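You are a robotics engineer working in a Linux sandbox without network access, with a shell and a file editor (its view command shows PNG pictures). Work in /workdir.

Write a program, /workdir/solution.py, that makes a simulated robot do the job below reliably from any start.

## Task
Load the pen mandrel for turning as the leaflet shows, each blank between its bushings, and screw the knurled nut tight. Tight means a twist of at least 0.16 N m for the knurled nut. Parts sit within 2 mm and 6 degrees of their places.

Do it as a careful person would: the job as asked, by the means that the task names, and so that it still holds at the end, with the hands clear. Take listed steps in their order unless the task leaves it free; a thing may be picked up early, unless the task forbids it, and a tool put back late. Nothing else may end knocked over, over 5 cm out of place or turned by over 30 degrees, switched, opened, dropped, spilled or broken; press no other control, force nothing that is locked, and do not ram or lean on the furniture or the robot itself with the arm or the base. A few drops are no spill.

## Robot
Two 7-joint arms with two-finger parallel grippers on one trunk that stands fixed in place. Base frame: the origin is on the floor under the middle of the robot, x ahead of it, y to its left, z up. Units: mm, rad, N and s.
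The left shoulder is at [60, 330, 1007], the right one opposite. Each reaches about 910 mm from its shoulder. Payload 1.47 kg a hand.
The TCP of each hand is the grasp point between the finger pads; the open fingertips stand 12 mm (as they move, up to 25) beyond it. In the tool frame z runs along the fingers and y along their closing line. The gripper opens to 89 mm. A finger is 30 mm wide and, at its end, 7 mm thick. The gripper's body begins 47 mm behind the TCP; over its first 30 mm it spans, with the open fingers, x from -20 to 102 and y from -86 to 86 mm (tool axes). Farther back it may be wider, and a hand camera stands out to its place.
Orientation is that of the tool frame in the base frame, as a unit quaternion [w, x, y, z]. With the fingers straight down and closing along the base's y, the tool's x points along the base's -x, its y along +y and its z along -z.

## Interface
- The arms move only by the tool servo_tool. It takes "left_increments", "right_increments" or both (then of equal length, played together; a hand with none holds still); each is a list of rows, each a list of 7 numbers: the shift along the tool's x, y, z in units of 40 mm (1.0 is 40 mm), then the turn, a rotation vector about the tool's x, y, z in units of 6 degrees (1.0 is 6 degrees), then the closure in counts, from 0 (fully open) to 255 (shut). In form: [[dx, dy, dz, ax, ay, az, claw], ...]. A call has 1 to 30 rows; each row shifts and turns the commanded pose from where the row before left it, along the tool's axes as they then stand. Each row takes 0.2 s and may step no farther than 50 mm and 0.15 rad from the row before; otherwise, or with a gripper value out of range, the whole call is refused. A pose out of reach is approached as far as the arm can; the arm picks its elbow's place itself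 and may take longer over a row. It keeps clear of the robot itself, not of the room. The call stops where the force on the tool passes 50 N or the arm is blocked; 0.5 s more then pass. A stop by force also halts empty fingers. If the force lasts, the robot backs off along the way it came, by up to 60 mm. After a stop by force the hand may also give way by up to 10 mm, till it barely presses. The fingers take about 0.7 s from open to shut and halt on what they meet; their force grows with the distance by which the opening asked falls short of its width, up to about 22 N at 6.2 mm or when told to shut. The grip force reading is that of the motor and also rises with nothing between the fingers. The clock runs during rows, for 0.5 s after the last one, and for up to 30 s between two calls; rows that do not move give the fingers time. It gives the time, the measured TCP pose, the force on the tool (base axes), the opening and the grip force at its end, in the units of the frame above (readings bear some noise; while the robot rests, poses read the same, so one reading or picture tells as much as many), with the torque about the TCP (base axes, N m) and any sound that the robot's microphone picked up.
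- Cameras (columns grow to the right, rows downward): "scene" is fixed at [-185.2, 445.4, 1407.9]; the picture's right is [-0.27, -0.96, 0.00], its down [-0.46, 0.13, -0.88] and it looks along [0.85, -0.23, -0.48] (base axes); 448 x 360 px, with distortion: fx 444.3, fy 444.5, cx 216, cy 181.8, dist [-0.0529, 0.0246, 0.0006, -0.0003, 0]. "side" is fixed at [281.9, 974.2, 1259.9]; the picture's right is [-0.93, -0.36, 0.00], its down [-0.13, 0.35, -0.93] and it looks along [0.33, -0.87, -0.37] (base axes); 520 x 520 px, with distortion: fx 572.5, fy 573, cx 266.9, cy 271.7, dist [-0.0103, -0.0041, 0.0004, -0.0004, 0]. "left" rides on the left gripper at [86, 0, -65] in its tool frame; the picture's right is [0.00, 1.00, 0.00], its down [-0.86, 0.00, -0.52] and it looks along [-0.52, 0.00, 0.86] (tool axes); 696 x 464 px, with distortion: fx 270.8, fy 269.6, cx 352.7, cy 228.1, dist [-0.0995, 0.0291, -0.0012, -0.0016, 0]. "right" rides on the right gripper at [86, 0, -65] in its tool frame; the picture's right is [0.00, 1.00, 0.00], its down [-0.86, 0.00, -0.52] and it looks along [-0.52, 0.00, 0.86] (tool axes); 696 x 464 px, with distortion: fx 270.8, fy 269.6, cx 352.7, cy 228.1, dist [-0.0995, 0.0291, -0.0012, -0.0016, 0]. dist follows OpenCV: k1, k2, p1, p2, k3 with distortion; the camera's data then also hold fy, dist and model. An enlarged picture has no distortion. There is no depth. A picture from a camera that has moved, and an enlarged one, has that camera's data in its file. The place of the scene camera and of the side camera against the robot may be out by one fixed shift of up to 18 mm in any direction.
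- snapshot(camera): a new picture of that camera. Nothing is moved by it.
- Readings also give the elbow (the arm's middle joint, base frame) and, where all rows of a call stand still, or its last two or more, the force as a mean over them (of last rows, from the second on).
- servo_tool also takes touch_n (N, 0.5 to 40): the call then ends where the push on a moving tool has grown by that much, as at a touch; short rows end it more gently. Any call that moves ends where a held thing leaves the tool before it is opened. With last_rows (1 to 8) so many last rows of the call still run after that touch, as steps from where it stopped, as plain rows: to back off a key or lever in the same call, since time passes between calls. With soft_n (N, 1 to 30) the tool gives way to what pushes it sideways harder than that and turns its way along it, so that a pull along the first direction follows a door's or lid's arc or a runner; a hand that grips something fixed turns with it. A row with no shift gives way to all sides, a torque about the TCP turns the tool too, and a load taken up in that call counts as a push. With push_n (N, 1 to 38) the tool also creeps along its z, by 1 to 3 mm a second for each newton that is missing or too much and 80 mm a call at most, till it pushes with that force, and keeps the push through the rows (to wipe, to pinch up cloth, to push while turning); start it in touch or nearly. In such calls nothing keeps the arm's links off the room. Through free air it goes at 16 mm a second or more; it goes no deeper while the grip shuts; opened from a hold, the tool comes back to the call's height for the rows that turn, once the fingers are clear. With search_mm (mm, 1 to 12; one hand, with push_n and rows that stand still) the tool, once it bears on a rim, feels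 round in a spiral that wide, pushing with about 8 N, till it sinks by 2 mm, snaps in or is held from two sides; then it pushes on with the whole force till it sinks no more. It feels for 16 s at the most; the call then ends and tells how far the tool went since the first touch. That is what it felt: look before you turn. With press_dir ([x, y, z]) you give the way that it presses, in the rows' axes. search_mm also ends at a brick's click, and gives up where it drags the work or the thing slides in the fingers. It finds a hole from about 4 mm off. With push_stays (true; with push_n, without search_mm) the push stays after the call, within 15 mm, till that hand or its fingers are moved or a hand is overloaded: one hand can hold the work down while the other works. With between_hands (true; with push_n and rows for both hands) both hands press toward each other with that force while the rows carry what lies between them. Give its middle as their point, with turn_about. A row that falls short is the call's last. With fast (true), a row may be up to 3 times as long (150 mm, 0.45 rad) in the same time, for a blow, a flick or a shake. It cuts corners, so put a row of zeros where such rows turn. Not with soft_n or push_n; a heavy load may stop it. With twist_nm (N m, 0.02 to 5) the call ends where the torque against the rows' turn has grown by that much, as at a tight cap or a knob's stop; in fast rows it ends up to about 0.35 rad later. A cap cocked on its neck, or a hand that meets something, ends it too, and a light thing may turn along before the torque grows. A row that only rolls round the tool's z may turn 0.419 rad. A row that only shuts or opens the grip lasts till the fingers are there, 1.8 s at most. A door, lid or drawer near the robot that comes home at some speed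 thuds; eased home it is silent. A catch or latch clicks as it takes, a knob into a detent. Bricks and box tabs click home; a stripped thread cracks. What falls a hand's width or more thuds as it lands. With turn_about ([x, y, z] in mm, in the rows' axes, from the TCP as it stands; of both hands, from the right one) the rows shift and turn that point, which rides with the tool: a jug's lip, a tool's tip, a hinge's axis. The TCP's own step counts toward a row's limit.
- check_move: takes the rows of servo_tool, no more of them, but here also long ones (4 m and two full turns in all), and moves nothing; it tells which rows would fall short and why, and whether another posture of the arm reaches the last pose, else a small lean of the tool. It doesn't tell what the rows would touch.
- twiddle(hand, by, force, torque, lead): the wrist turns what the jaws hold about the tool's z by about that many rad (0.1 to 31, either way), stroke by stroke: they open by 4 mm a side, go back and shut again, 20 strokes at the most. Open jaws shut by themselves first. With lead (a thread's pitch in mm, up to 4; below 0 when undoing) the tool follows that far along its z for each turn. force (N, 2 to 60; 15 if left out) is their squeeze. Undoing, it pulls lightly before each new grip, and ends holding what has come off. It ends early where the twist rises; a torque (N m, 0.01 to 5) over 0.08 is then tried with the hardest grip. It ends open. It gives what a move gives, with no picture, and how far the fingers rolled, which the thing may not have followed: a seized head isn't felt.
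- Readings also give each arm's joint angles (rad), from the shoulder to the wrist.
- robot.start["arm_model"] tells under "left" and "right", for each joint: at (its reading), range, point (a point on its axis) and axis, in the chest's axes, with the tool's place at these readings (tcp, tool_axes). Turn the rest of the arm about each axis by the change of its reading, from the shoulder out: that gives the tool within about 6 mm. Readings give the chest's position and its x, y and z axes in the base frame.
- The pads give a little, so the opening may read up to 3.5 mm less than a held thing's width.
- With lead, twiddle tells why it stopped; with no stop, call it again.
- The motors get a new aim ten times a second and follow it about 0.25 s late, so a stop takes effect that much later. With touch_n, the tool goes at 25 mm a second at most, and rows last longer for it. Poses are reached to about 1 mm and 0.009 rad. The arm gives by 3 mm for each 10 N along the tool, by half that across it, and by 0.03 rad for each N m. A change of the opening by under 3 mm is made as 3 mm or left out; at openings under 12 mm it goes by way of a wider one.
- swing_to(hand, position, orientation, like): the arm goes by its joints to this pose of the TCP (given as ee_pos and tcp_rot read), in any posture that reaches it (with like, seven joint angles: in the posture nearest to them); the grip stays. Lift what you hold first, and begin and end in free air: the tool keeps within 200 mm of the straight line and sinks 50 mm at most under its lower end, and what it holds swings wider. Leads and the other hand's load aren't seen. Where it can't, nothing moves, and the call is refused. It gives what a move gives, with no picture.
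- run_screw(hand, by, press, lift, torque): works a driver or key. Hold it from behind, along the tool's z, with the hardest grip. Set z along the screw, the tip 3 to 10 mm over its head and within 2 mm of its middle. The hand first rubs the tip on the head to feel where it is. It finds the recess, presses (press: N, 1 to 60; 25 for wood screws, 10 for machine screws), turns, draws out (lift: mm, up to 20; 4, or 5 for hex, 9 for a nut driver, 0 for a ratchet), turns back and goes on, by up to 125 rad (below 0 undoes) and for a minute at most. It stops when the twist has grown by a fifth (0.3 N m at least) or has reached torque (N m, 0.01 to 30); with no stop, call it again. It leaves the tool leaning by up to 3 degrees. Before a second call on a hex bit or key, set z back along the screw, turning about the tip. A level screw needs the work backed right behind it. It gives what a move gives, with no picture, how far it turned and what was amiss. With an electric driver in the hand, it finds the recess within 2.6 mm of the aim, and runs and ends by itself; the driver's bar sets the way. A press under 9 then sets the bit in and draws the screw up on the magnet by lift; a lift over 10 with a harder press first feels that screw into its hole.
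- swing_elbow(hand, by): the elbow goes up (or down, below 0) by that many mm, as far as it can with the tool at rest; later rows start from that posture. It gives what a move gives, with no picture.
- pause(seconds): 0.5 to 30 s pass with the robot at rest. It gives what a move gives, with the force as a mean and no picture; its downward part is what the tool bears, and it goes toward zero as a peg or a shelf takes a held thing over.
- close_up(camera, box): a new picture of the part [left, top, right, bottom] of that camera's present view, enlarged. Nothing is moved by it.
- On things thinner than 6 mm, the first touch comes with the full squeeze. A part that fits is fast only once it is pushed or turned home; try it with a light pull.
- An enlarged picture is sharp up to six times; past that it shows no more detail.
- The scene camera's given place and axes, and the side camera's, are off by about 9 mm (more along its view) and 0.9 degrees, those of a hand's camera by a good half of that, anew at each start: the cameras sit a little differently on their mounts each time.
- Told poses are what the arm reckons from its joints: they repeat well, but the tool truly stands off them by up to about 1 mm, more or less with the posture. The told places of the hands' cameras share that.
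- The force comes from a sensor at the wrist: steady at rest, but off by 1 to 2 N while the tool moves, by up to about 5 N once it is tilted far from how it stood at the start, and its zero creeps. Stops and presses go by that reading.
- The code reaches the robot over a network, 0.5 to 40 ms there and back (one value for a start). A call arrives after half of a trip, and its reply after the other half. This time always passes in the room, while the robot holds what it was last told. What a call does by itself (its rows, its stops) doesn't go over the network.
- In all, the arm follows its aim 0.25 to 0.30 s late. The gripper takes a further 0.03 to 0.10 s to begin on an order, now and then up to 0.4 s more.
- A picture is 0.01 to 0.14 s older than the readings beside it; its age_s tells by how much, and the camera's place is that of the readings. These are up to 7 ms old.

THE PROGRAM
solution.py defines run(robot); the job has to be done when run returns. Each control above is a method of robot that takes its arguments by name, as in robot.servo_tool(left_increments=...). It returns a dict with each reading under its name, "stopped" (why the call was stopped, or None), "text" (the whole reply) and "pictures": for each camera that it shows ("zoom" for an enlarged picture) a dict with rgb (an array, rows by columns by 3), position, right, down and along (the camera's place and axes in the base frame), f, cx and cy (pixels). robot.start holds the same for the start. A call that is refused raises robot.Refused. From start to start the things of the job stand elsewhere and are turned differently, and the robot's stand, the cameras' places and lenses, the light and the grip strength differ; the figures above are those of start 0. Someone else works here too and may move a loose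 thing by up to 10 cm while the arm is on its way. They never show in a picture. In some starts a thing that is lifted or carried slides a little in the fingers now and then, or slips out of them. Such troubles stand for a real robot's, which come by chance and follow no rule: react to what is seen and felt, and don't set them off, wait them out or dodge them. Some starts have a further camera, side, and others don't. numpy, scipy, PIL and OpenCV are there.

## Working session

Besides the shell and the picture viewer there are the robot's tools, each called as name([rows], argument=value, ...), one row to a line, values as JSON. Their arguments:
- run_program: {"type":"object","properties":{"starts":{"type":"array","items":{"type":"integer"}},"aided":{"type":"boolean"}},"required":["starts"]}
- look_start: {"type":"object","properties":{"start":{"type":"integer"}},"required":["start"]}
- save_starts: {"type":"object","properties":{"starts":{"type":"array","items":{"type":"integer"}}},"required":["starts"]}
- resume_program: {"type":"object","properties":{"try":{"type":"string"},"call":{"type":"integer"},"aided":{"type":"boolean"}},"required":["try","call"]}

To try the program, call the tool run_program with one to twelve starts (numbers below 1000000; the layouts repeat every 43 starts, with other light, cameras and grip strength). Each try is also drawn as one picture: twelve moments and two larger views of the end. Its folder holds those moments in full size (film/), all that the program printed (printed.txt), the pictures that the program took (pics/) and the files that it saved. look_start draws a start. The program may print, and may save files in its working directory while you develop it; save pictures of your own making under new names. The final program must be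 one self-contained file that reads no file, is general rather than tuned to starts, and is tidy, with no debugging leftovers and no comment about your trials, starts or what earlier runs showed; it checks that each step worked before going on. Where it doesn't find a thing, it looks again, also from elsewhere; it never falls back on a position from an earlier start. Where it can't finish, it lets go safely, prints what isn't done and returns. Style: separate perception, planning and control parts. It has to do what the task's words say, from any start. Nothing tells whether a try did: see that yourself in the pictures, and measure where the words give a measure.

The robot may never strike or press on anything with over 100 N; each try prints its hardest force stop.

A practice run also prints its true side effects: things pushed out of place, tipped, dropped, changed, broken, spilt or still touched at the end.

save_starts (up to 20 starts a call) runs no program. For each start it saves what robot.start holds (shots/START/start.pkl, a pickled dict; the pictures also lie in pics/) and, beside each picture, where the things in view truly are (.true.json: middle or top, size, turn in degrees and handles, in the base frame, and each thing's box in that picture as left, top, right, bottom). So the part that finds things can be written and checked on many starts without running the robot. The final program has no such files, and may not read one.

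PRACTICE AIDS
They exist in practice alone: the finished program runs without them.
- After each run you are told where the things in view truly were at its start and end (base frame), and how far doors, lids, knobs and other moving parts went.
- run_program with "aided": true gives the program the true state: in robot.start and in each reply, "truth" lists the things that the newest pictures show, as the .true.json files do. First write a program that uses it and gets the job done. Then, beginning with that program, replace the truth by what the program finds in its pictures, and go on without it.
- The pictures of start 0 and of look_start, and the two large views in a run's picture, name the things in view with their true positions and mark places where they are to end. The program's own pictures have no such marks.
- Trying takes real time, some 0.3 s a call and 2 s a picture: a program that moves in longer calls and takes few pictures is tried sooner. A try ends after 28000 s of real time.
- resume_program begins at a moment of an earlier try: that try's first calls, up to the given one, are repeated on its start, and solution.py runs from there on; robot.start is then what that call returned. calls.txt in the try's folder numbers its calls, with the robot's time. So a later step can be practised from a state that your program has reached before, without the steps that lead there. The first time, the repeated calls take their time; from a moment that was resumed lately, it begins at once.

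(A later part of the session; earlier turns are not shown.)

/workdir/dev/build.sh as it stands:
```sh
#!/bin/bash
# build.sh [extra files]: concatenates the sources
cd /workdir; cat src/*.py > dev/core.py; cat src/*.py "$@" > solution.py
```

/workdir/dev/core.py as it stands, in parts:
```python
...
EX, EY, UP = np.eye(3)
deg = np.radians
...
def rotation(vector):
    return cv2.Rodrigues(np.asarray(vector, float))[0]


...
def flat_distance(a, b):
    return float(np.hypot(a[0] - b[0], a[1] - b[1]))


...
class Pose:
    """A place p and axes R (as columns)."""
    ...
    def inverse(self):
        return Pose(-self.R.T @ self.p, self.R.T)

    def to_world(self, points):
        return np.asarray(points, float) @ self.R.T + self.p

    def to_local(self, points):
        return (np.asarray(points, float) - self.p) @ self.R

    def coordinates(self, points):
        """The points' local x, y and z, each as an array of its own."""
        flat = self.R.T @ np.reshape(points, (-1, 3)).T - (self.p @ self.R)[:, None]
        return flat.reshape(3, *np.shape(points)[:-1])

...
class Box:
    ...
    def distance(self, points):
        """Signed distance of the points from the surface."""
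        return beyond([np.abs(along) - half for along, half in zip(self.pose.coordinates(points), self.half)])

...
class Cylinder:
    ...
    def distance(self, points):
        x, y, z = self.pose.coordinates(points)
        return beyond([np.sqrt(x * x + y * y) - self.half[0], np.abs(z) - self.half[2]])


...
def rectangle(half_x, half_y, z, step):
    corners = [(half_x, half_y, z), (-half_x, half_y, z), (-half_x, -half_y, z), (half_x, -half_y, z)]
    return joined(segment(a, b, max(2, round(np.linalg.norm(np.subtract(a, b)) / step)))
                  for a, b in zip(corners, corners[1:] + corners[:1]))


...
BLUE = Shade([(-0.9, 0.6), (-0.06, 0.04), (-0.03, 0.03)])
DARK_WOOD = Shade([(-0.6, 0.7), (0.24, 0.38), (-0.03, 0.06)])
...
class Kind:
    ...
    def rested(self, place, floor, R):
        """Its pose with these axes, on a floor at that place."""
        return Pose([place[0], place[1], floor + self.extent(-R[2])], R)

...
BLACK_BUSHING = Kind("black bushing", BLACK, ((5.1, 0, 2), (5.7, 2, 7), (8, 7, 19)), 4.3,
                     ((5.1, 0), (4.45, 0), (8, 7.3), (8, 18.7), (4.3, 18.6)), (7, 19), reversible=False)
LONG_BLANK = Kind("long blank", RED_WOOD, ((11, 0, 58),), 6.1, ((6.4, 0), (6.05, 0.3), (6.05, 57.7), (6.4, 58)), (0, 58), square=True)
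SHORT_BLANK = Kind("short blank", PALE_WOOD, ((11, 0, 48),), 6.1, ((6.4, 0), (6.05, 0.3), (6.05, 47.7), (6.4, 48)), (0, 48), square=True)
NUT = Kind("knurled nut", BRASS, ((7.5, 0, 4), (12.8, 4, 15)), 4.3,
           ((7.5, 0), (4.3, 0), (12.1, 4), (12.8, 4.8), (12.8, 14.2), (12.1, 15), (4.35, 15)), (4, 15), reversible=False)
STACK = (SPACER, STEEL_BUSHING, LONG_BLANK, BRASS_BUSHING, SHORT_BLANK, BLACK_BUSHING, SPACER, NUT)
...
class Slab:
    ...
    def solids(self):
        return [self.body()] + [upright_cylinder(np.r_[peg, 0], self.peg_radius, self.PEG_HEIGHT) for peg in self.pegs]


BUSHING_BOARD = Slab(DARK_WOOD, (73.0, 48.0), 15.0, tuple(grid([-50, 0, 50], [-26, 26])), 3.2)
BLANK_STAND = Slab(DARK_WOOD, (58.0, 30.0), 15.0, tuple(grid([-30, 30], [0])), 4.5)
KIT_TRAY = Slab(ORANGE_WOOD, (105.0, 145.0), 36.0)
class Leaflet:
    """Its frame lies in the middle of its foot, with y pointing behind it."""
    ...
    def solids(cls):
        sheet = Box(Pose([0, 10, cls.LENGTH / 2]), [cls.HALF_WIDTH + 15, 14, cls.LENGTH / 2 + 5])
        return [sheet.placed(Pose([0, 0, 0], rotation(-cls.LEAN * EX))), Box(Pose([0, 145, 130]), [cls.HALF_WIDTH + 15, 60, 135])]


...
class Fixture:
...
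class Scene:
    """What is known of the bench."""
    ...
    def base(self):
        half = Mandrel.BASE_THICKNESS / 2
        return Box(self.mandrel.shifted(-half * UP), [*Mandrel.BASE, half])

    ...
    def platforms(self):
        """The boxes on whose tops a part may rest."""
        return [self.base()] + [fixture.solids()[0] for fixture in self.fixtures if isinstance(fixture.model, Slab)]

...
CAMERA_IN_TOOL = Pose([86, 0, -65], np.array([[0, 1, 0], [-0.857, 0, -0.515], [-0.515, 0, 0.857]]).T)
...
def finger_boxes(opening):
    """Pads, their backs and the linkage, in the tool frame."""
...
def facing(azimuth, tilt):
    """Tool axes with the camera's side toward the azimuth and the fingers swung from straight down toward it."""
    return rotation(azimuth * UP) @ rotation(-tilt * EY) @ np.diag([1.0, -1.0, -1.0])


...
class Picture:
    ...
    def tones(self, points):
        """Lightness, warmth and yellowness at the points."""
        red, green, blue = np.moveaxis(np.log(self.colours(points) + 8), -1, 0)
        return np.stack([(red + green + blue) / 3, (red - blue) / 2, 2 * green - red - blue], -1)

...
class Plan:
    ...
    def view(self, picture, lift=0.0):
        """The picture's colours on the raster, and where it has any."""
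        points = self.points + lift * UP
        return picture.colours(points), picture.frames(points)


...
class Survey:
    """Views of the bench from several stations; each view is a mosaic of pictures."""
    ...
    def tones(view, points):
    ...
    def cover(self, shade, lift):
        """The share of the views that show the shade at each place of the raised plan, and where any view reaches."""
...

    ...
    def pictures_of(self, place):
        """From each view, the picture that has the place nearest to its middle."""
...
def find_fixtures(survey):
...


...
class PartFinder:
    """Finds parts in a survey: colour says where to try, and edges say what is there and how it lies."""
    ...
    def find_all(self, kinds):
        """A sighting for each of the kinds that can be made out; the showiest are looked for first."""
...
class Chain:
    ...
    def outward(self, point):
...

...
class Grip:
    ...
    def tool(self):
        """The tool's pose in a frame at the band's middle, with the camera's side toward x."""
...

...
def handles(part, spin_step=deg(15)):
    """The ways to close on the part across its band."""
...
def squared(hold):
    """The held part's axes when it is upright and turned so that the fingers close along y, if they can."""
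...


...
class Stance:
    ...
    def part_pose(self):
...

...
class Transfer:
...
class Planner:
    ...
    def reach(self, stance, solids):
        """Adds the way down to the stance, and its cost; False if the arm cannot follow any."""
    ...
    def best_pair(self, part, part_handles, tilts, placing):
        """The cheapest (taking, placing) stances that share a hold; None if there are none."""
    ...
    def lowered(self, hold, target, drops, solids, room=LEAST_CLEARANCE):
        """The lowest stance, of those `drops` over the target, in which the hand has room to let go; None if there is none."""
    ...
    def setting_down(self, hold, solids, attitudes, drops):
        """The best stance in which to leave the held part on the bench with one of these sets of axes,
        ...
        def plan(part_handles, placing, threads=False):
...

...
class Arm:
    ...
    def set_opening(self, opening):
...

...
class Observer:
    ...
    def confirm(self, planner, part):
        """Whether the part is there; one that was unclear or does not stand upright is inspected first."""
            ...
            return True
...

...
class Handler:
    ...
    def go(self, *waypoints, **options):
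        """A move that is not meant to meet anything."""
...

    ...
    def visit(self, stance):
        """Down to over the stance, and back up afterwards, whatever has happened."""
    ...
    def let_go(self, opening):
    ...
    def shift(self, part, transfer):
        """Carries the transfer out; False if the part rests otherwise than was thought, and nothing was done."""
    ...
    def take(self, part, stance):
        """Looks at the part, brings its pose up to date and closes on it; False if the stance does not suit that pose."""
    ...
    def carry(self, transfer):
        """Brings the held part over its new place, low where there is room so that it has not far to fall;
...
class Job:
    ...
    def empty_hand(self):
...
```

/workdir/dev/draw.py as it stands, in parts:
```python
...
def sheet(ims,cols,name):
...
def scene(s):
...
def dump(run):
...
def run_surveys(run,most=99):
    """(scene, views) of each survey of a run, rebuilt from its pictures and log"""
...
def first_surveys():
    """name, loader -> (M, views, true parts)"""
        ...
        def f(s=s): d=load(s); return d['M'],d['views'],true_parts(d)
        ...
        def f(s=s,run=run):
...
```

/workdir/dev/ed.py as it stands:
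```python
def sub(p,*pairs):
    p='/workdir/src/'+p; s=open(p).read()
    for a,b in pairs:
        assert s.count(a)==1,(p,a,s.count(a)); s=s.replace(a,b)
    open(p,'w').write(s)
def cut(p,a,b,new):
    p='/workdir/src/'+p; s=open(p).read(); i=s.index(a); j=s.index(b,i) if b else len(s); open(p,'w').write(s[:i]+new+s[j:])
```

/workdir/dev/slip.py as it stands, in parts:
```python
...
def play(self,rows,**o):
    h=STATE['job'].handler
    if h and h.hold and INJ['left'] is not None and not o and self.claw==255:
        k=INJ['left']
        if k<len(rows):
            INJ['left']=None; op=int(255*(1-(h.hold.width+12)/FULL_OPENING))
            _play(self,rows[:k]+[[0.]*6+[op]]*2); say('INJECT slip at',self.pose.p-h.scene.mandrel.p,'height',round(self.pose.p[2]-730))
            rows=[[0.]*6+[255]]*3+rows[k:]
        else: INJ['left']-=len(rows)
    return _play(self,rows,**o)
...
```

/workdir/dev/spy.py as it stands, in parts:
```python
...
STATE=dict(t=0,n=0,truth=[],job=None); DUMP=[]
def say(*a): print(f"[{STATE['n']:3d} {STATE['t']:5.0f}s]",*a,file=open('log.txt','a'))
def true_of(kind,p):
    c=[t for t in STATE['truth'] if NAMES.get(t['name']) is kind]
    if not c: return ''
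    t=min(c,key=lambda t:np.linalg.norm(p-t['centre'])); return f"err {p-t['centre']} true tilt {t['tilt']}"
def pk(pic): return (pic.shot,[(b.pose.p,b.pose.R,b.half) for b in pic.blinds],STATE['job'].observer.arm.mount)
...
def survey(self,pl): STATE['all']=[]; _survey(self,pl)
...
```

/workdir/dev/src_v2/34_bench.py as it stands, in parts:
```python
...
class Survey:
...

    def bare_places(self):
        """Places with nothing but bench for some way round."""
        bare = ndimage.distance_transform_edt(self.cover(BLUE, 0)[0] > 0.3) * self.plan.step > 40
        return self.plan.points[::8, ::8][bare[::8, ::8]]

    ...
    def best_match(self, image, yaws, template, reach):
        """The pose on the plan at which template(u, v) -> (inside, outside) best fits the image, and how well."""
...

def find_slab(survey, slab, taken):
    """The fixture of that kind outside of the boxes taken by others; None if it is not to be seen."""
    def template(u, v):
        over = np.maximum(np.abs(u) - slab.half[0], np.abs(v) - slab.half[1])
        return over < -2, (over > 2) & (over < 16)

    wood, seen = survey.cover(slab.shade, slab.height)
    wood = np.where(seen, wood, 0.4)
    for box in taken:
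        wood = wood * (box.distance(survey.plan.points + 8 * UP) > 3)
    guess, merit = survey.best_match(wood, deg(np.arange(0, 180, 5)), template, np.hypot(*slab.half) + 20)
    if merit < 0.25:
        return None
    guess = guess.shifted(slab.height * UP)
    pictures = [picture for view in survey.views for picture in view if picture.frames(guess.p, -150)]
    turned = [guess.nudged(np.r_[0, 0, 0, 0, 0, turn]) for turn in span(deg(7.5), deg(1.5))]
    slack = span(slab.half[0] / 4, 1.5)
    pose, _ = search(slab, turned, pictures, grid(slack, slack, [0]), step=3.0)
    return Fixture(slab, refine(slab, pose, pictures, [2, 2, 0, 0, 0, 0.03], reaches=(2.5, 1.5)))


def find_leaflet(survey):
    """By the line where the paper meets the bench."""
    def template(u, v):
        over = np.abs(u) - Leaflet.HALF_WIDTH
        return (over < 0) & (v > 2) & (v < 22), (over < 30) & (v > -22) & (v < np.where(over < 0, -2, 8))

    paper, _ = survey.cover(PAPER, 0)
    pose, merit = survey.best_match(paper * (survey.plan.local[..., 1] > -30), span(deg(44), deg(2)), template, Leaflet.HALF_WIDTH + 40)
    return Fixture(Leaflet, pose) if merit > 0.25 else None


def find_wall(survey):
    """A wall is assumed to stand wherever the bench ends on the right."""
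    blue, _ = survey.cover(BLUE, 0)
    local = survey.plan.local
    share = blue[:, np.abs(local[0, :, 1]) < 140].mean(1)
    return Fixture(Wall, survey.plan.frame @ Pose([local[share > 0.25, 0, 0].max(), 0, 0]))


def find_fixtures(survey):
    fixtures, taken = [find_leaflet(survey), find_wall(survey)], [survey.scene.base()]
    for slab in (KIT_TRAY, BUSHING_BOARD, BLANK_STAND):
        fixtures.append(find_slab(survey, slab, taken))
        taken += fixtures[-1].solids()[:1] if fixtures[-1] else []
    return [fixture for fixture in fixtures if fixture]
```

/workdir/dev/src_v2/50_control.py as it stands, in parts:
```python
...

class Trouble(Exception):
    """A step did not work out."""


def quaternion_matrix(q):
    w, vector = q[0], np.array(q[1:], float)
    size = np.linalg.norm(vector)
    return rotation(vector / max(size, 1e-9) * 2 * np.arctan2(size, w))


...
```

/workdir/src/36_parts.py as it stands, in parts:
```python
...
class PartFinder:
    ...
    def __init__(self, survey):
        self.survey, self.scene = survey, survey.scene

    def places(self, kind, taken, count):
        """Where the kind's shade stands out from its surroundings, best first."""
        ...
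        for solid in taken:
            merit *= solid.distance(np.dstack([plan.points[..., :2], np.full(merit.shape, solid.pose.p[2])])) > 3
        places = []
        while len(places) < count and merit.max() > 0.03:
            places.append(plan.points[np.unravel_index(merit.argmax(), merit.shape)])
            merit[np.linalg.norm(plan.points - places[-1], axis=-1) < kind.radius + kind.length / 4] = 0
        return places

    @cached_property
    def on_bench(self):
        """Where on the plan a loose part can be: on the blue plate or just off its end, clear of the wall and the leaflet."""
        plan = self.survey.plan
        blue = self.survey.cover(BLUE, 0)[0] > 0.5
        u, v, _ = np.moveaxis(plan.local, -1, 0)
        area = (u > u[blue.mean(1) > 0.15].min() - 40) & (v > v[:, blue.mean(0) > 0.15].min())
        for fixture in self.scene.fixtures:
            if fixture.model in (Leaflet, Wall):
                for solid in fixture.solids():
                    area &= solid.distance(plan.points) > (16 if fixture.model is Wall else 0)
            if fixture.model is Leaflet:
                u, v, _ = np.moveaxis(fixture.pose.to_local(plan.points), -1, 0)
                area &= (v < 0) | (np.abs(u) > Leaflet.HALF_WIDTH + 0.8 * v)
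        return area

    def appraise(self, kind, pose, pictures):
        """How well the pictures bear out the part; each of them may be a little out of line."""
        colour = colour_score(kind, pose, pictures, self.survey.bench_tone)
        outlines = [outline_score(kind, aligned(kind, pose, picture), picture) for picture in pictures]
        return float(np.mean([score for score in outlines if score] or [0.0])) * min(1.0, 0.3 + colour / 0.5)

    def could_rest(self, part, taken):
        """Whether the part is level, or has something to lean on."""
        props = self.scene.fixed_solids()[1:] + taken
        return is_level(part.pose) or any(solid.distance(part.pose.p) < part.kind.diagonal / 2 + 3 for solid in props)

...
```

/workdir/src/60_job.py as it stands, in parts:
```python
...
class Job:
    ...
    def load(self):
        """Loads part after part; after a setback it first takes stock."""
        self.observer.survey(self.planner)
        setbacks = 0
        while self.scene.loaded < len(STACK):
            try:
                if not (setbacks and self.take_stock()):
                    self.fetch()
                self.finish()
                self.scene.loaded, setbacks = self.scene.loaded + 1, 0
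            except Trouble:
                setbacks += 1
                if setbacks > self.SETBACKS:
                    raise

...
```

```bash
cd /workdir && python3 dev/dig.py 038 | grep -v "on_rod\|TROUBLE.*slipped" | sed 's/INJECT slip at/INJ/; s/true tilt/tt/; s/knurled //; s/ bushing//g' | cut -c1-200
```

```text
== 038_start311
[ 33 37s] survey long blank [759. 227. 758.] WRONG([754.0, 230.0, 774.0] 0deg) 0deg 0.26; short blank [756. 191. 751.] WRONG([756.0, 191.0, 769.0] 0deg) 0deg 0.28 n=10
[ 51 92s] INJ [-10.61 -4.68 226.2 ] height 242
[ 74 128s] INJ [-71.51 -18.08 144.7 ] height 161
[ 99 148s] survey n=7
[ 99 148s] transfer steel: tilt 62 az 50 c 8.3 way 1 w 14+7 -> rod tilt 62 az 2 c 0.0 way 1 drop 0
[113 177s] INJ [-70.31 -23.48 44.6 ] height 60
[138 198s] survey n=7
[138 198s] transfer steel: tilt 62 az 50 c 7.4 way 1 w 14+11 -> rod tilt 62 az 2 c 0.0 way 1 drop 0
[158 238s] touch_down True over goal 162.3
[159 250s] feel_down over goal 82.3 lateral [-0.39 -0.09] F [0.18 0.08 0.29]
[178 286s] descend HIGH carry
[182 291s] INJ [ -4.41 4.82 242.5 ] height 258
[206 328s] INJ [-12.81 -1.18 237.7 ] height 254
[226 342s] survey brass [588. 267. 736.] 90deg 0.30 n=5
[233 365s] identify brass 0.39 [586.75 267.5 735.89] lean 90 err [-0.25 -1.5 -2.11] tt 90
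[247 395s] descend HIGH carry
[307 487s] INJ [ -7.01 2.12 233.9 ] height 250
[331 523s] descend HIGH carry
[381 745s] END loaded 8 cpu 92 rss 602
   rod 1.0:0.68 0.7:0.67 12.1:0.18 12.7:0.16 0.4:0.71 0.1:0.74 0.4:0.73 -3.5:0.18 0.7:0.74 -0.2:0.72 0.7:0.79 0.4:0.79 0.4:0.73 8.2:0.72 1.3:0.72 | flips 0.50/0.25 0.59/0.25 0.58/0.23 0.66/0.50 0.56/0
== 038_start312
[ 33 36s] survey long blank [719. 213. 740.] 90deg 0.53 n=8
[ 46 68s] INJ [-86.1 27.64 120. ] height 136
[ 70 83s] survey long blank [719. 212. 740.] 90deg 0.59 n=8
[109 157s] INJ [-186.5 127.14 60.4 ] height 77
[134 179s] survey long blank [719. 213. 742.] 90deg 0.52; steel [488. 441. 753.] 0deg 0.35 n=7
[141 208s] identify steel 0.53 [488.87 441.72 752.68] lean 0 err [-0.13 -0.28 -1.32] tt 0
[160 240s] touch_down True over goal 163.0
[161 249s] feel_down over goal 82.8 lateral [-0.57 0. ] F [0.1 0.01 1.19]
[174 274s] identify long blank 0.70 [719.02 212.26 739.58] lean 90 err [ 0.02 0.26 -1.42] tt 90
[217 350s] INJ [-110.1 -0.06 271.1 ] height 287
[237 366s] survey n=5
[278 438s] raise_elbow wanted [ 0.28 0.1 -0.01 1.96 -0.93 0.88 1.61] got [ 1.39 0.24 -1.21 1.99 -0.68 0.74 1.47]
[282 443s] INJ [ -5.3 -4.66 243.9 ] height 260
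[308 480s] INJ [-12.8 -3.36 234.6 ] height 251
[336 520s] touch_down True over goal 21.0
[357 555s] INJ [-10.8 -5.66 231. ] height 247
[362 561s] touch_down True over goal 3.2
[383 752s] END loaded 8 cpu 86 rss 603
   rod -3.5:0.15 -0.2:0.77 12.4:0.17 1.0:0.74 1.0:0.76 -2.6:0.18 0.1:0.70 0.4:0.67 0.1:0.67 0.1:0.74 0.4:0.74 -0.2:0.76 8.2:0.56 1.3:0.58 | flips 0.62/0.23 0.59/0.26 0.59/0.44 0.56/0.36 | twiddle 33.5
== 038_start313
[ 17 28s] calibrate [663.08 310.34 746.54] yaw 134.9 mount [ 3.32 -0.89 11.54] [-0.25 0.23 0.76] views 6 anchors 0
[ 33 37s] survey long blank [617. 197. 740.] 90deg 0.63 n=8
[ 48 74s] descend HIGH carry
[ 51 77s] INJ [ -9.58 8.26 234.16] height 251
[ 76 93s] survey long blank [617. 197. 740.] 90deg 0.58 n=8
[116 170s] INJ [-69.78 -18.44 59.16] height 76
[141 189s] survey long blank [617. 197. 740.] 90deg 0.56 n=7
[141 189s] transfer steel: tilt -0 az 49 c 5.3 way 1 w 14+16 -> bench lean 0 tilt -0 az 14 c 0.1 way 1 drop 0
[155 224s] descend HIGH carry
[195 294s] identify long blank 0.64 [617.43 196.79 739.34] lean 90 err [-0.57 0.79 -1.66] tt 90
[207 312s] TROUBLE in take : the fingers did not close on the long blank
[226 327s] survey long blank [574. 235. 740.] 90deg 0.64 n=6
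[233 350s] identify long blank 0.66 [573.83 235.13 739.75] lean 90 err [-0.17 0.13 -1.25] tt 90
[247 372s] INJ [-82.58 -65.44 66.16] height 83
[272 399s] survey long blank [586. 247. 740.] 90deg 0.59 n=6
[279 426s] identify long blank 0.66 [586.8 246.02 739.5 ] lean 90 err [-0.2 0.02 -1.5 ] tt 90
[292 452s] raise_elbow wanted [ 0.42 0.12 -0.01 2.12 -1.51 1.06 2.15] got [ 1.39 0.23 -1.06 2.12 -1.38 0.89 2.13]
[319 496s] INJ [-74.98 1.36 94.76] height 111
[344 515s] survey n=5
[379 582s] raise_elbow wanted [ 0.28 0.1 -0.01 1.96 -0.92 0.88 1.6 ] got [ 1.39 0.24 -1.21 1.98 -0.66 0.74 1.45]
[410 626s] INJ [ -7.38 1.96 235.06] height 252
[459 693s] INJ [-126.58 45.76 48.36] height 65
[460 696s] servo_tool stopped: stopped in row 9 (left hand): the held thing left the tool; the commanded pose is now the measured one
[479 711s] survey nut [538. 349. 757.] 90deg 0.40 n=1
[486 730s] identify nut 0.25 [538.36 348.94 756.97] lean 90 err [ 0.36 -0.06 -1.03] tt 90
[527 941s] END loaded 8 cpu 127 rss 602
   rod -2.9:0.17 -0.5:0.76 13.6:0.22 -0.5:0.73 13.3:0.17 12.4:0.17 1.0:0.71 -3.5:0.16 -0.2:0.76 -0.5:0.76 -0.2:0.74 0.1:0.71 -0.2:0.84 8.5:0.25 7.6:0.66 1.0:0.68 | flips 0.51/0.20 0.37/0.12 0.59/0.25 
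== 038_start314
[ 33 38s] survey n=8
[ 33 38s] transfer spacer: tilt 0 az -2 c 4.4 way 1 w 15+16 -> bench lean 0 tilt 0 az 7 c 0.1 way 1 drop 0
[ 46 75s] INJ [ 54.61 45.43 145. ] height 163
[ 70 91s] survey n=8
[ 70 91s] transfer spacer: tilt -0 az -107 c 5.0 way 1 w 15+16 -> bench lean 0 tilt 0 az 7 c 0.1 way 1 drop 0
[ 83 127s] descend HIGH carry
[131 207s] INJ [-216.49 107.93 79.4 ] height 98
[156 229s] survey n=7
[177 270s] touch_down True over goal 163.0
[178 279s] feel_down over goal 83.7 lateral [-0.38 0.25] F [-0.39 -0.57 0.7 ]
[196 314s] descend HIGH carry
[198 315s] between_fingers 0.45 shift [-0.92 0.53 -1.94] turn [ 0.12 -3.31 0.16] err [-0.55 -1.34 -1.15] tt 3
[252 404s] raise_elbow wanted [ 0.27 0.1 -0.01 1.96 -0.91 0.86 1.59] got [ 1.42 0.26 -1.26 1.99 -0.62 0.71 1.42]
[275 439s] INJ [-131.79 36.43 96. ] height 114
[295 458s] survey n=3
[329 518s] INJ [-83.79 248.63 68.9 ] height 87
[354 539s] survey spacer [592. 567. 737.] 90deg 0.40 n=2
[361 559s] identify spacer 0.40 [592.44 565.8 737.63] lean 90 err [ 0.44 -1.2 0.63] tt 90
[397 612s] INJ [-132.79 43.93 48.1 ] height 66
[422 632s] survey n=1
[460 841s] END loaded 8 cpu 101 rss 602
   rod -3.5:0.21 2.5:0.77 -3.5:0.22 1.9:0.73 1.3:0.65 1.9:0.71 1.0:0.72 13.9:0.17 1.0:0.76 0.4:0.22 1.0:0.72 -1.1:0.13 9.1:0.58 2.2:0.60 | flips 0.47/0.23 0.49/0.24 0.64/0.53 0.49/0.37 0.57/0.38 0.50/
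```

```bash
cd /workdir/dev && cat > mess.py <<'E'

# practice only: scatters the parts into awkward places before the job begins
def mess(job,part,how,rng):
    pl,h,arm,sc=job.planner,job.handler,job.handler.arm,job.scene
    if not job.observer.confirm(pl,part): return
    if how=='flip':
        for placing in (pl.laying,lambda hold,so: pl.setting_down(hold,so,[rotation(deg(l)*EY)@rotation(t*UP)@squared(hold) for l in (180,170) for t in (0,np.pi)],pl.DROPS)):
            for _ in range(3):
                pair=pl.best_pair(part,handles(part),pl.OTHER_TILTS,placing)
                if not pair: say('MESS no flip'); return
                if h.shift(part,Transfer(*pair,False)): break
            part=sc.parts[-1]
        say('MESS flipped',part.kind.name); return
    def placing(hold,solids):
        for _ in range(150):
            box=sc.platforms()[rng.choice([0,0,-2,-1])]; e=rectangle(*(box.half[:2]+rng.uniform(-6,12)),box.half[2],5)[0]
            p=box.pose.to_world(e[rng.integers(len(e))])
            if how=='top': p=box.pose.to_world(box.half*[*rng.uniform(-.8,.8,2),1])
            R=facing(pl.chain.outward(p)+rng.uniform(-2,2),rng.uniform(-.2,.3))@hold.pose.R
            s=pl.lowered(hold,hold.kind.rested(p,p[2]+3,R),range(0,45,5),solids,room=4)
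            if s and min(so.distance(s.part_pose.p) for so in solids)>hold.kind.diagonal/2 and pl.reach(s,solids): s.cost=0; return s
    for _ in range(3):
        pair=pl.best_pair(part,handles(part),deg([56,62]),placing)
        if not pair: say('MESS no plan',part.kind.name); return
        arm.set_opening(pair[0].opening)
        with h.visit(pair[0]):
            if not h.take(part,pair[0]): continue
            s=h.carry(Transfer(*pair,False)); h.go(s.tool,step=15); h.let_go(s.opening+6); say('MESS dropped',part.kind.name,sc.mandrel.to_local(s.part_pose.p)); return
_load=Job.load
def load(self):
    rng=np.random.default_rng(int(abs(self.scene.mandrel.p[0])*1000)); self.observer.survey(self.planner); STATE['quiet']=1
    for part in list(self.scene.parts):
        how='flip' if part.kind in (NUT,BLACK_BUSHING) and rng.random()<.4 else 'top' if rng.random()<.2 else 'edge'
        try: mess(self,part,how,rng)
        except Trouble as e: self.empty_hand()
    STATE['quiet']=0; say('MESS done'); _load(self)
Job.load=load
E
sed -i "s/^def say(\*a): print(\(.*\))$/def say(*a): (STATE.get('quiet') and a[0][:4]!='MESS') or print(\1)/" spy.py; grep -n "^def say" spy.py
cat > t8.py <<'E'
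from draw import *
M,views=run_surveys('038_start311',1)[0]; sc=Scene(M); sv=Survey(views,sc); sc.fixtures=find_fixtures(sv)
print([(getattr(f.model,'half',f.model),f.pose.p.round()) for f in sc.fixtures])
ims=[]
rgb=np.zeros(sv.plan.points.shape,np.float32)
for v in views[::-1]:
    for pic in v:
        c,seen=sv.plan.view(pic,15); rgb[seen]=c[seen]
for img in (rgb,np.dstack([sv.cover(DARK_WOOD,15)[0]]*3)*255):
    im=np.ascontiguousarray(img.astype(np.uint8).transpose(1,0,2)[::-1,:,::-1])[30:250,110:490]; ims.append(cv2.resize(im,None,fx=1.6,fy=1.6))
sheet(ims,2,'a.png')
for q in sv.pictures_of(np.array([756,200,730.])): print((q.tones(np.array([[735,200,745],[775,190,745],[756,165,745.]]))-sv.bench_tone).round(2).tolist())
E
python3 t8.py
```

```text
7:def say(*a): (STATE.get('quiet') and a[0][:4]!='MESS') or print(f"[{STATE['n']:3d} {STATE['t']:5.0f}s]",*a,file=open('log.txt','a'))
[(<class 'core.Leaflet'>, array([793., 365., 728.])), (<class 'core.Wall'>, array([945.,  27., 728.])), ((105.0, 145.0), array([363., 623., 764.])), ((73.0, 48.0), array([545., 385., 743.])), ((58.0, 30.0), array([760., 199., 743.]))]
[[-0.28999999165534973, 0.25999999046325684, -0.009999999776482582], [-0.3799999952316284, 0.25, -0.009999999776482582], [-0.33000001311302185, 0.27000001072883606, -0.0]]
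[[-0.3400000035762787, 0.30000001192092896, -0.009999999776482582], [0.4300000071525574, 0.3199999928474426, 0.09000000357627869], [-0.029999999329447746, 0.3400000035762787, 0.09000000357627869]]
[[-0.4300000071525574, 0.3199999928474426, 0.009999999776482582], [-0.5699999928474426, 0.3499999940395355, 0.09000000357627869], [-0.6800000071525574, 0.36000001430511475, 0.03999999910593033]]
```

View /workdir/v/a.png

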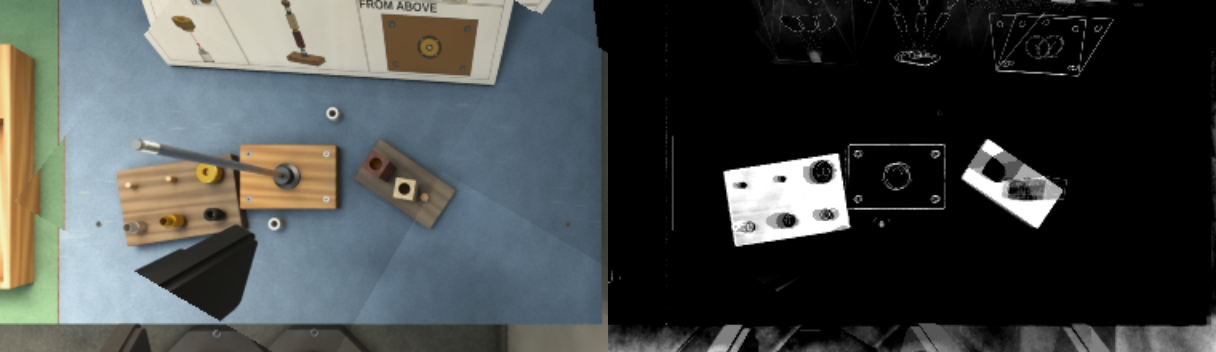

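```bash
cd /workdir/dev && cat > t8.py <<'E'
from draw import *
for d in dump('038_start311'):
    if d['tag']=='route': print(d['n'],[(i,p[0].round()) for i,p in d['fix']]); 
    if d['n']>130: break
M,views=run_surveys('038_start311',1)[0]
for v in views:
    for q in v:
        cam=Pose(q.shot['position'],np.stack([q.shot[k] for k in('right','down','along')],1)); tool=cam@CAMERA_IN_TOOL.inverse()
        q.blinds=[Box(tool@b.pose,b.half+1.5) for b in finger_boxes(88.8)]
sc=Scene(M); sv=Survey(views,sc)
bm=Survey.best_match
def w(*a): r=bm(*a); print('match',r[0].p.round(),round(np.degrees(r[0].yaw)),r[1]); return r
Survey.best_match=w
sc.fixtures=find_fixtures(sv); print([f.pose.p.round() for f in sc.fixtures])
pf=PartFinder(sv)
print([(s.part.kind.name,s.part.pose.p.round(),round(s.score,2)) for s in pf.find_all([LONG_BLANK,SHORT_BLANK])])
E
python3 t8.py
```

```text
44 [(3, array([793., 365., 728.])), (4, array([945.,  27., 728.])), (2, array([363., 623., 764.])), (0, array([545., 385., 743.])), (1, array([121., 506., 743.]))]
71 [(3, array([793., 365., 728.])), (4, array([945.,  27., 728.])), (2, array([363., 623., 764.])), (0, array([545., 385., 743.])), (1, array([121., 506., 743.]))]
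110 [(3, array([793., 365., 728.])), (4, array([945.,  27., 728.])), (2, array([363., 624., 764.])), (0, array([545., 386., 743.])), (1, array([760., 200., 743.]))]
match [793. 365. 728.] -49 0.7975023
match [386. 602. 728.] -45 0.75724816
match [547. 385. 728.] -35 0.85206944
match [759. 201. 728.] 100 0.6201822
[array([793., 365., 728.]), array([945.,  27., 728.]), array([363., 623., 764.]), array([545., 385., 743.]), array([760., 199., 743.])]
[('long blank', array([754., 229., 772.]), 0.58), ('short blank', array([756., 190., 767.]), 0.66)]
```

```bash
cd /workdir/dev && python3 - <<'E'
from ed import *
sub('34_bench.py',('''    def bare_places(self):''','''    @cached_property
    def plate(self):
        """The left, right and front edges of the bench's blue plate, in the plan's frame."""
        blue, us, vs = self.cover(BLUE, 0)[0] > 0.5, self.plan.local[:, 0, 0], self.plan.local[0, :, 1]
        share = blue[:, np.abs(vs) < 140].mean(1)
        if share.max() < 0.5 or blue.mean(0).max() < 0.2:
            raise Trouble("the bench could not be made out")
        return us[share > 0.1].min(), us[share > 0.25].max(), vs[blue.mean(0) > 0.15].min()

    def area(self, fixtures, overhang):
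        """Where on the plan a thing can be: on the plate or within `overhang` of its left end, and not behind the leaflet."""
        (left, right, front), (u, v, _) = self.plate, np.moveaxis(self.plan.local, -1, 0)
        area = (u > left - overhang) & (u < right - 4) & (v > front)
        for leaflet in (fixture for fixture in fixtures if fixture.model is Leaflet):
            u, v, _ = leaflet.pose.coordinates(self.plan.points)
            area &= (v < -3) | (np.abs(u) > Leaflet.HALF_WIDTH + 0.8 * v)
        return area

    def bare_places(self):'''),
('''def find_slab(survey, slab, taken):
    """The fixture of that kind outside of the boxes taken by others; None if it is not to be seen."""''','''def find_slab(survey, slab, area):
    """The fixture of that kind within the area of the plan; None if it is not to be seen."""'''),
('''    wood = np.where(seen, wood, 0.4)
    for box in taken:
        wood = wood * (box.distance(survey.plan.points + 8 * UP) > 3)
    guess, merit = survey.best_match(wood, deg''','''    guess, merit = survey.best_match(area * np.where(seen, wood, 0.4), deg'''),
('''survey.best_match(paper * (survey.plan.local[..., 1] > -30), span''','''survey.best_match(paper * (survey.plan.local[..., 1] > -30), span'''))
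cut('34_bench.py','def find_wall',None,'''def find_fixtures(survey):
    """Those that can be made out; a wall is taken to stand where the bench ends on the right."""
    wall = Fixture(Wall, survey.plan.frame @ Pose(survey.plate[1] * EX))
    fixtures, taken = list(filter(None, [find_leaflet(survey), wall])), [survey.scene.base()]
    for slab, overhang in ((KIT_TRAY, np.inf), (BUSHING_BOARD, 60), (BLANK_STAND, 60)):
        vacant = np.all([box.distance(survey.plan.points + 8 * UP) > 3 for box in taken], axis=0)
        fixture = find_slab(survey, slab, vacant & survey.area(fixtures, overhang))
        if fixture:
            fixtures.append(fixture)
            taken.append(fixture.solids()[0])
    return fixtures

''')
cut('36_parts.py','    @cached_property\n    def on_bench','    def appraise','')
sub('36_parts.py',('''        self.survey, self.scene = survey, survey.scene
''','''        self.survey, self.scene = survey, survey.scene
        self.on_bench = survey.area(self.scene.fixtures, 40)
'''))
cut('50_control.py','class Trouble','def quaternion_matrix','')
open('/workdir/src/00_head.py','a').write('''
class Trouble(Exception):
    """A step did not work out."""

''')
E
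./build.sh dev/spy.py dev/mess.py; tail -12 ../src/00_head.py; cat > t_fix.py <<'E'
from draw import *
old=pickle.load(open('/workdir/dev/scenes.pkl','rb'))
for s,f in first_surveys()[int(sys.argv[1])::2]:
    M,views,P=f(); sc=Scene(M); sv=Survey(views,sc); F=find_fixtures(sv); n=int(s.split('start')[-1]); ref=[v for k,v in old.items() if k%43==n%43]
    e=[round(flat_distance(a.pose.p,b[1])) for a,b in zip(F,ref[0]['fx'])] if ref else None
    if len(F)<5 or (e and max(e)>4) or np.abs(np.array(sv.plate)-[-305,375,-190]).max()>14: print(s,sv.plate,len(F),e)
E
time (python3 t_fix.py 0 > /tmp/r0 2>&1 &  python3 t_fix.py 1 > /tmp/r1 2>&1; wait); cat /tmp/r0 /tmp/r1
```

```text
from itertools import product

import cv2
import numpy as np
from scipy import ndimage
from scipy.optimize import least_squares
from scipy.spatial import KDTree


class Trouble(Exception):
    """A step did not work out."""

87 (np.float64(-296.0), np.float64(398.0), np.float64(-188.0)) 5 [0, 0, 0, 0, 0]
100 (np.float64(-298.0), np.float64(400.0), np.float64(-188.0)) 5 [0, 0, 0, 0, 0]
104 (np.float64(-298.0), np.float64(398.0), np.float64(-188.0)) 5 [0, 0, 0, 0, 0]
109 (np.float64(-296.0), np.float64(400.0), np.float64(-190.0)) 5 [0, 0, 0, 0, 0]
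90 (np.float64(-298.0), np.float64(398.0), np.float64(-188.0)) 5 [0, 0, 0, 0, 0]
92 (np.float64(-298.0), np.float64(400.0), np.float64(-188.0)) 5 [0, 0, 0, 0, 0]
97 (np.float64(-298.0), np.float64(398.0), np.float64(-188.0)) 5 [0, 0, 0, 0, 0]
106 (np.float64(-296.0), np.float64(398.0), np.float64(-188.0)) 5 [0, 0, 0, 0, 0]
113 (np.float64(-298.0), np.float64(398.0), np.float64(-188.0)) 5 [0, 0, 0, 0, 0]
122 (np.float64(-296.0), np.float64(402.0), np.float64(-190.0)) 5 [0, 0, 0, 0, 0]
124 (np.float64(-296.0), np.float64(398.0), np.float64(-188.0)) 5 [0, 0, 0, 0, 0]
126 (np.float64(-298.0), np.float64(398.0), np.float64(-188.0)) 5 [0, 0, 0, 0, 0]
128 (np.float64(-298.0), np.float64(398.0), np.float64(-188.0)) 5 [0, 0, 0, 0, 0]
032_start176 (np.float64(-298.0), np.float64(398.0), np.float64(-188.0)) 5 [1, 1, 1, 1, 2]
032_start186 (np.float64(-296.0), np.float64(400.0), np.float64(-188.0)) 5 [1, 1, 1, 1, 1]
032_start194 (np.float64(-298.0), np.float64(398.0), np.float64(-188.0)) 5 [5, 4, 8, 5, 3]
032_start210 (np.float64(-296.0), np.float64(398.0), np.float64(-188.0)) 5 [3, 2, 7, 1, 1]
035_start177 (np.float64(-298.0), np.float64(398.0), np.float64(-190.0)) 5 [4, 1, 1, 1, 2]
036_start302 (np.float64(-298.0), np.float64(398.0), np.float64(-188.0)) 5 [1, 1, 3, 2, 1]
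036_start304 (np.float64(-296.0), np.float64(400.0), np.float64(-190.0)) 5 [2, 2, 1, 2, 2]
036_start306 (np.float64(-296.0), np.float64(398.0), np.float64(-188.0)) 5 [1, 2, 1, 0, 2]
036_start308 (np.float64(-298.0), np.float64(398.0), np.float64(-188.0)) 5 None
036_start310 (np.float64(-296.0), np.float64(398.0), np.float64(-190.0)) 5 None
038_start312 (np.float64(-298.0), np.float64(398.0), np.float64(-188.0)) 5 [1, 2, 1, 1, 1]
038_start314 (np.float64(-298.0), np.float64(398.0), np.float64(-188.0)) 5 None
89 (np.float64(-298.0), np.float64(398.0), np.float64(-190.0)) 5 [0, 2, 0, 0, 0]
101 (np.float64(-298.0), np.float64(400.0), np.float64(-188.0)) 5 [0, 0, 0, 0, 0]
108 (np.float64(-298.0), np.float64(398.0), np.float64(-188.0)) 5 [0, 2, 0, 0, 0]
129 (np.float64(-296.0), np.float64(398.0), np.float64(-190.0)) 5 [0, 0, 0, 0, 0]
91 (np.float64(-298.0), np.float64(398.0), np.float64(-188.0)) 5 [0, 0, 0, 0, 0]
94 (np.float64(-296.0), np.float64(398.0), np.float64(-188.0)) 5 [0, 0, 0, 0, 0]
98 (np.float64(-298.0), np.float64(398.0), np.float64(-188.0)) 5 [0, 0, 0, 0, 0]
107 (np.float64(-298.0), np.float64(398.0), np.float64(-188.0)) 5 [0, 0, 0, 0, 0]
117 (np.float64(-298.0), np.float64(398.0), np.float64(-190.0)) 5 [0, 0, 0, 0, 0]
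123 (np.float64(-298.0), np.float64(398.0), np.float64(-188.0)) 5 [0, 0, 0, 0, 0]
125 (np.float64(-298.0), np.float64(400.0), np.float64(-190.0)) 5 [0, 0, 0, 0, 0]
127 (np.float64(-298.0), np.float64(398.0), np.float64(-188.0)) 5 [0, 0, 0, 0, 0]
130 (np.float64(-296.0), np.float64(398.0), np.float64(-188.0)) 5 [0, 2, 1, 1, 1]
032_start183 (np.float64(-298.0), np.float64(398.0), np.float64(-188.0)) 5 [4, 1, 1, 1, 0]
032_start192 (np.float64(-298.0), np.float64(398.0), np.float64(-188.0)) 5 [0, 0, 1, 1, 0]
032_start208 (np.float64(-298.0), np.float64(398.0), np.float64(-188.0)) 5 [5, 5, 3, 2, 3]
032_start213 (np.float64(-298.0), np.float64(398.0), np.float64(-188.0)) 5 [4, 3, 8, 1, 2]
035_start301 (np.float64(-298.0), np.float64(396.0), np.float64(-188.0)) 5 [1, 3, 3, 2, 2]
036_start303 (np.float64(-296.0), np.float64(398.0), np.float64(-188.0)) 5 None
036_start305 (np.float64(-298.0), np.float64(400.0), np.float64(-188.0)) 5 [1, 2, 3, 1, 1]
036_start307 (np.float64(-298.0), np.float64(400.0), np.float64(-188.0)) 5 [9, 2, 2, 1, 2]
036_start309 (np.float64(-296.0), np.float64(398.0), np.float64(-188.0)) 5 [1, 1, 2, 1, 1]
038_start311 (np.float64(-294.0), np.float64(398.0), np.float64(-188.0)) 5 None
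038_start313 (np.float64(-298.0), np.float64(398.0), np.float64(-190.0)) 5 [13, 1, 1, 0, 0]
real	1m30.437s
user	2m41.650s
sys	0m1.622s
```

```bash
cd /workdir/dev && python3 - <<'E'
from ed import *
sub('60_job.py',('''        self.observer.survey(self.planner)
        setbacks = 0
        while self.scene.loaded < len(STACK):
            try:
''','''        setbacks = 0
        while self.scene.loaded < len(STACK):
            try:
                if not (setbacks or self.scene.parts):
                    self.observer.survey(self.planner)
'''))
E
sed -i "s/say('MESS done'); _load(self)/say('MESS done'); self.scene.parts=[]; _load(self)/" mess.py; ./build.sh dev/spy.py dev/mess.py
```

```text
(no output)
```

run_program(starts=[315,316,317,318], aided=true)

```text
start 315: the program ran to its end; ended at 1122 s after 573 calls; force stops 0; side effects: none; picture: runs/039_start315/film.png
truly, at the start (base frame, mm): spacer middle [462.0, 317.0, 737.0], turned -104.0 degrees; steel bushing middle [491.0, 432.0, 754.0], turned -56.0 degrees; long pen blank middle [709.0, 228.0, 759.0], turned -5.0 degrees; brass bushing middle [519.0, 391.0, 758.0], turned -56.0 degrees; short pen blank middle [891.0, 173.0, 769.0], turned -169.0 degrees; black bushing middle [548.0, 349.0, 754.0], turned -56.0 degrees; spacer middle [678.0, 384.0, 737.0], turned -77.0 degrees; knurled nut middle [590.0, 379.0, 752.0], turned -56.0 degrees; bushing board middle [541.0, 405.0, 743.0], turned -56.0 degrees; kit tray middle [363.0, 624.0, 748.0], turned -45.0 degrees
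truly, at the end (base frame, mm): spacer middle [663.0, 310.0, 771.0], turned 164.0 degrees; steel bushing middle [663.0, 310.0, 787.0], turned -159.0 degrees; long pen blank middle [663.0, 309.0, 819.0], turned -45.0 degrees; brass bushing middle [663.0, 310.0, 854.0], turned 10.0 degrees; short pen blank middle [663.0, 310.0, 884.0], turned -135.0 degrees; black bushing middle [663.0, 310.0, 910.0], turned 47.0 degrees; spacer middle [663.0, 310.0, 927.0], turned -95.0 degrees; knurled nut middle [663.0, 310.0, 942.0], turned 55.0 degrees
The mandrel is loaded and its nut is tight.

start 316: the program ran to its end; ended at 1188 s after 591 calls; force stops 0; side effects: none; picture: runs/039_start316/film.png
truly, at the start (base frame, mm): spacer middle [409.0, 411.0, 737.0], turned 21.0 degrees; steel bushing middle [535.0, 470.0, 754.0], turned -36.0 degrees; long pen blank middle [760.0, 167.0, 774.0], turned -11.0 degrees; brass bushing middle [576.0, 441.0, 758.0], turned -36.0 degrees; short pen blank middle [834.0, 171.0, 769.0], turned -177.0 degrees; black bushing middle [617.0, 412.0, 754.0], turned -36.0 degrees; spacer middle [477.0, 502.0, 737.0], turned 169.0 degrees; knurled nut middle [647.0, 454.0, 752.0], turned -36.0 degrees
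truly, at the end (base frame, mm): spacer middle [663.0, 310.0, 771.0], turned -80.0 degrees; steel bushing middle [664.0, 310.0, 787.0], turned -125.0 degrees; long pen blank middle [664.0, 310.0, 819.0], turned 45.0 degrees; brass bushing middle [663.0, 310.0, 854.0], turned -126.0 degrees; short pen blank middle [663.0, 309.0, 884.0], turned 135.0 degrees; black bushing middle [663.0, 309.0, 910.0], turned -48.0 degrees; spacer middle [663.0, 309.0, 927.0], turned -170.0 degrees; knurled nut middle [663.0, 310.0, 942.0], turned -144.0 degrees
The mandrel is loaded and its nut is tight.

start 317: the program ran to its end; ended at 1090 s after 540 calls; force stops 0; side effects: none; picture: runs/039_start317/film.png
truly, at the start (base frame, mm): spacer middle [561.0, -204.0, 737.0], turned 10.0 degrees; steel bushing middle [617.0, 16.0, 754.0], turned -108.0 degrees; long pen blank middle [608.0, -382.0, 774.0], turned -74.0 degrees; brass bushing middle [589.0, -50.0, 758.0], turned -23.0 degrees; short pen blank middle [624.0, -440.0, 769.0], turned -74.0 degrees; black bushing middle [587.0, -80.0, 754.0], turned -108.0 degrees; spacer middle [556.0, -258.0, 737.0], turned 51.0 degrees; knurled nut middle [637.0, -95.0, 752.0], turned -108.0 degrees; bushing board middle [627.0, -40.0, 743.0], turned -108.0 degrees
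truly, at the end (base frame, mm): spacer middle [688.0, -200.0, 927.0], turned 96.0 degrees; steel bushing middle [688.0, -200.0, 787.0], turned 113.0 degrees; long pen blank middle [688.0, -200.0, 819.0], turned 4.0 degrees; brass bushing middle [688.0, -200.0, 854.0], turned 179.0 degrees; short pen blank middle [688.0, -199.0, 884.0], turned 2.0 degrees; black bushing middle [688.0, -200.0, 910.0], turned 130.0 degrees; spacer middle [688.0, -200.0, 771.0], turned -119.0 degrees; knurled nut middle [688.0, -200.0, 942.0], turned 8.0 degrees
The mandrel is loaded and its nut is tight.

start 318: the program ran to its end; ended at 1160 s after 570 calls; force stops 0; side effects: none; picture: runs/039_start318/film.png
truly, at the start (base frame, mm): spacer middle [754.0, 295.0, 737.0], turned 87.0 degrees; steel bushing middle [516.0, 450.0, 754.0], turned -60.0 degrees; long pen blank middle [744.0, 153.0, 774.0], turned -22.0 degrees; brass bushing middle [541.0, 407.0, 758.0], turned -60.0 degrees; short pen blank middle [822.0, 140.0, 769.0], turned 174.0 degrees; black bushing middle [566.0, 364.0, 754.0], turned -60.0 degrees; spacer middle [417.0, 392.0, 737.0], turned -15.0 degrees; knurled nut middle [611.0, 389.0, 752.0], turned -60.0 degrees
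truly, at the end (base frame, mm): spacer middle [664.0, 310.0, 927.0], turned 137.0 degrees; steel bushing middle [664.0, 310.0, 787.0], turned 21.0 degrees; long pen blank middle [664.0, 309.0, 819.0], turned -135.0 degrees; brass bushing middle [664.0, 310.0, 854.0], turned -81.0 degrees; short pen blank middle [663.0, 310.0, 884.0], turned -135.0 degrees; black bushing middle [663.0, 310.0, 910.0], turned 25.0 degrees; spacer middle [663.0, 310.0, 771.0], turned 96.0 degrees; knurled nut middle [663.0, 310.0, 942.0], turned 140.0 degrees
The mandrel is loaded and its nut is tight.
```

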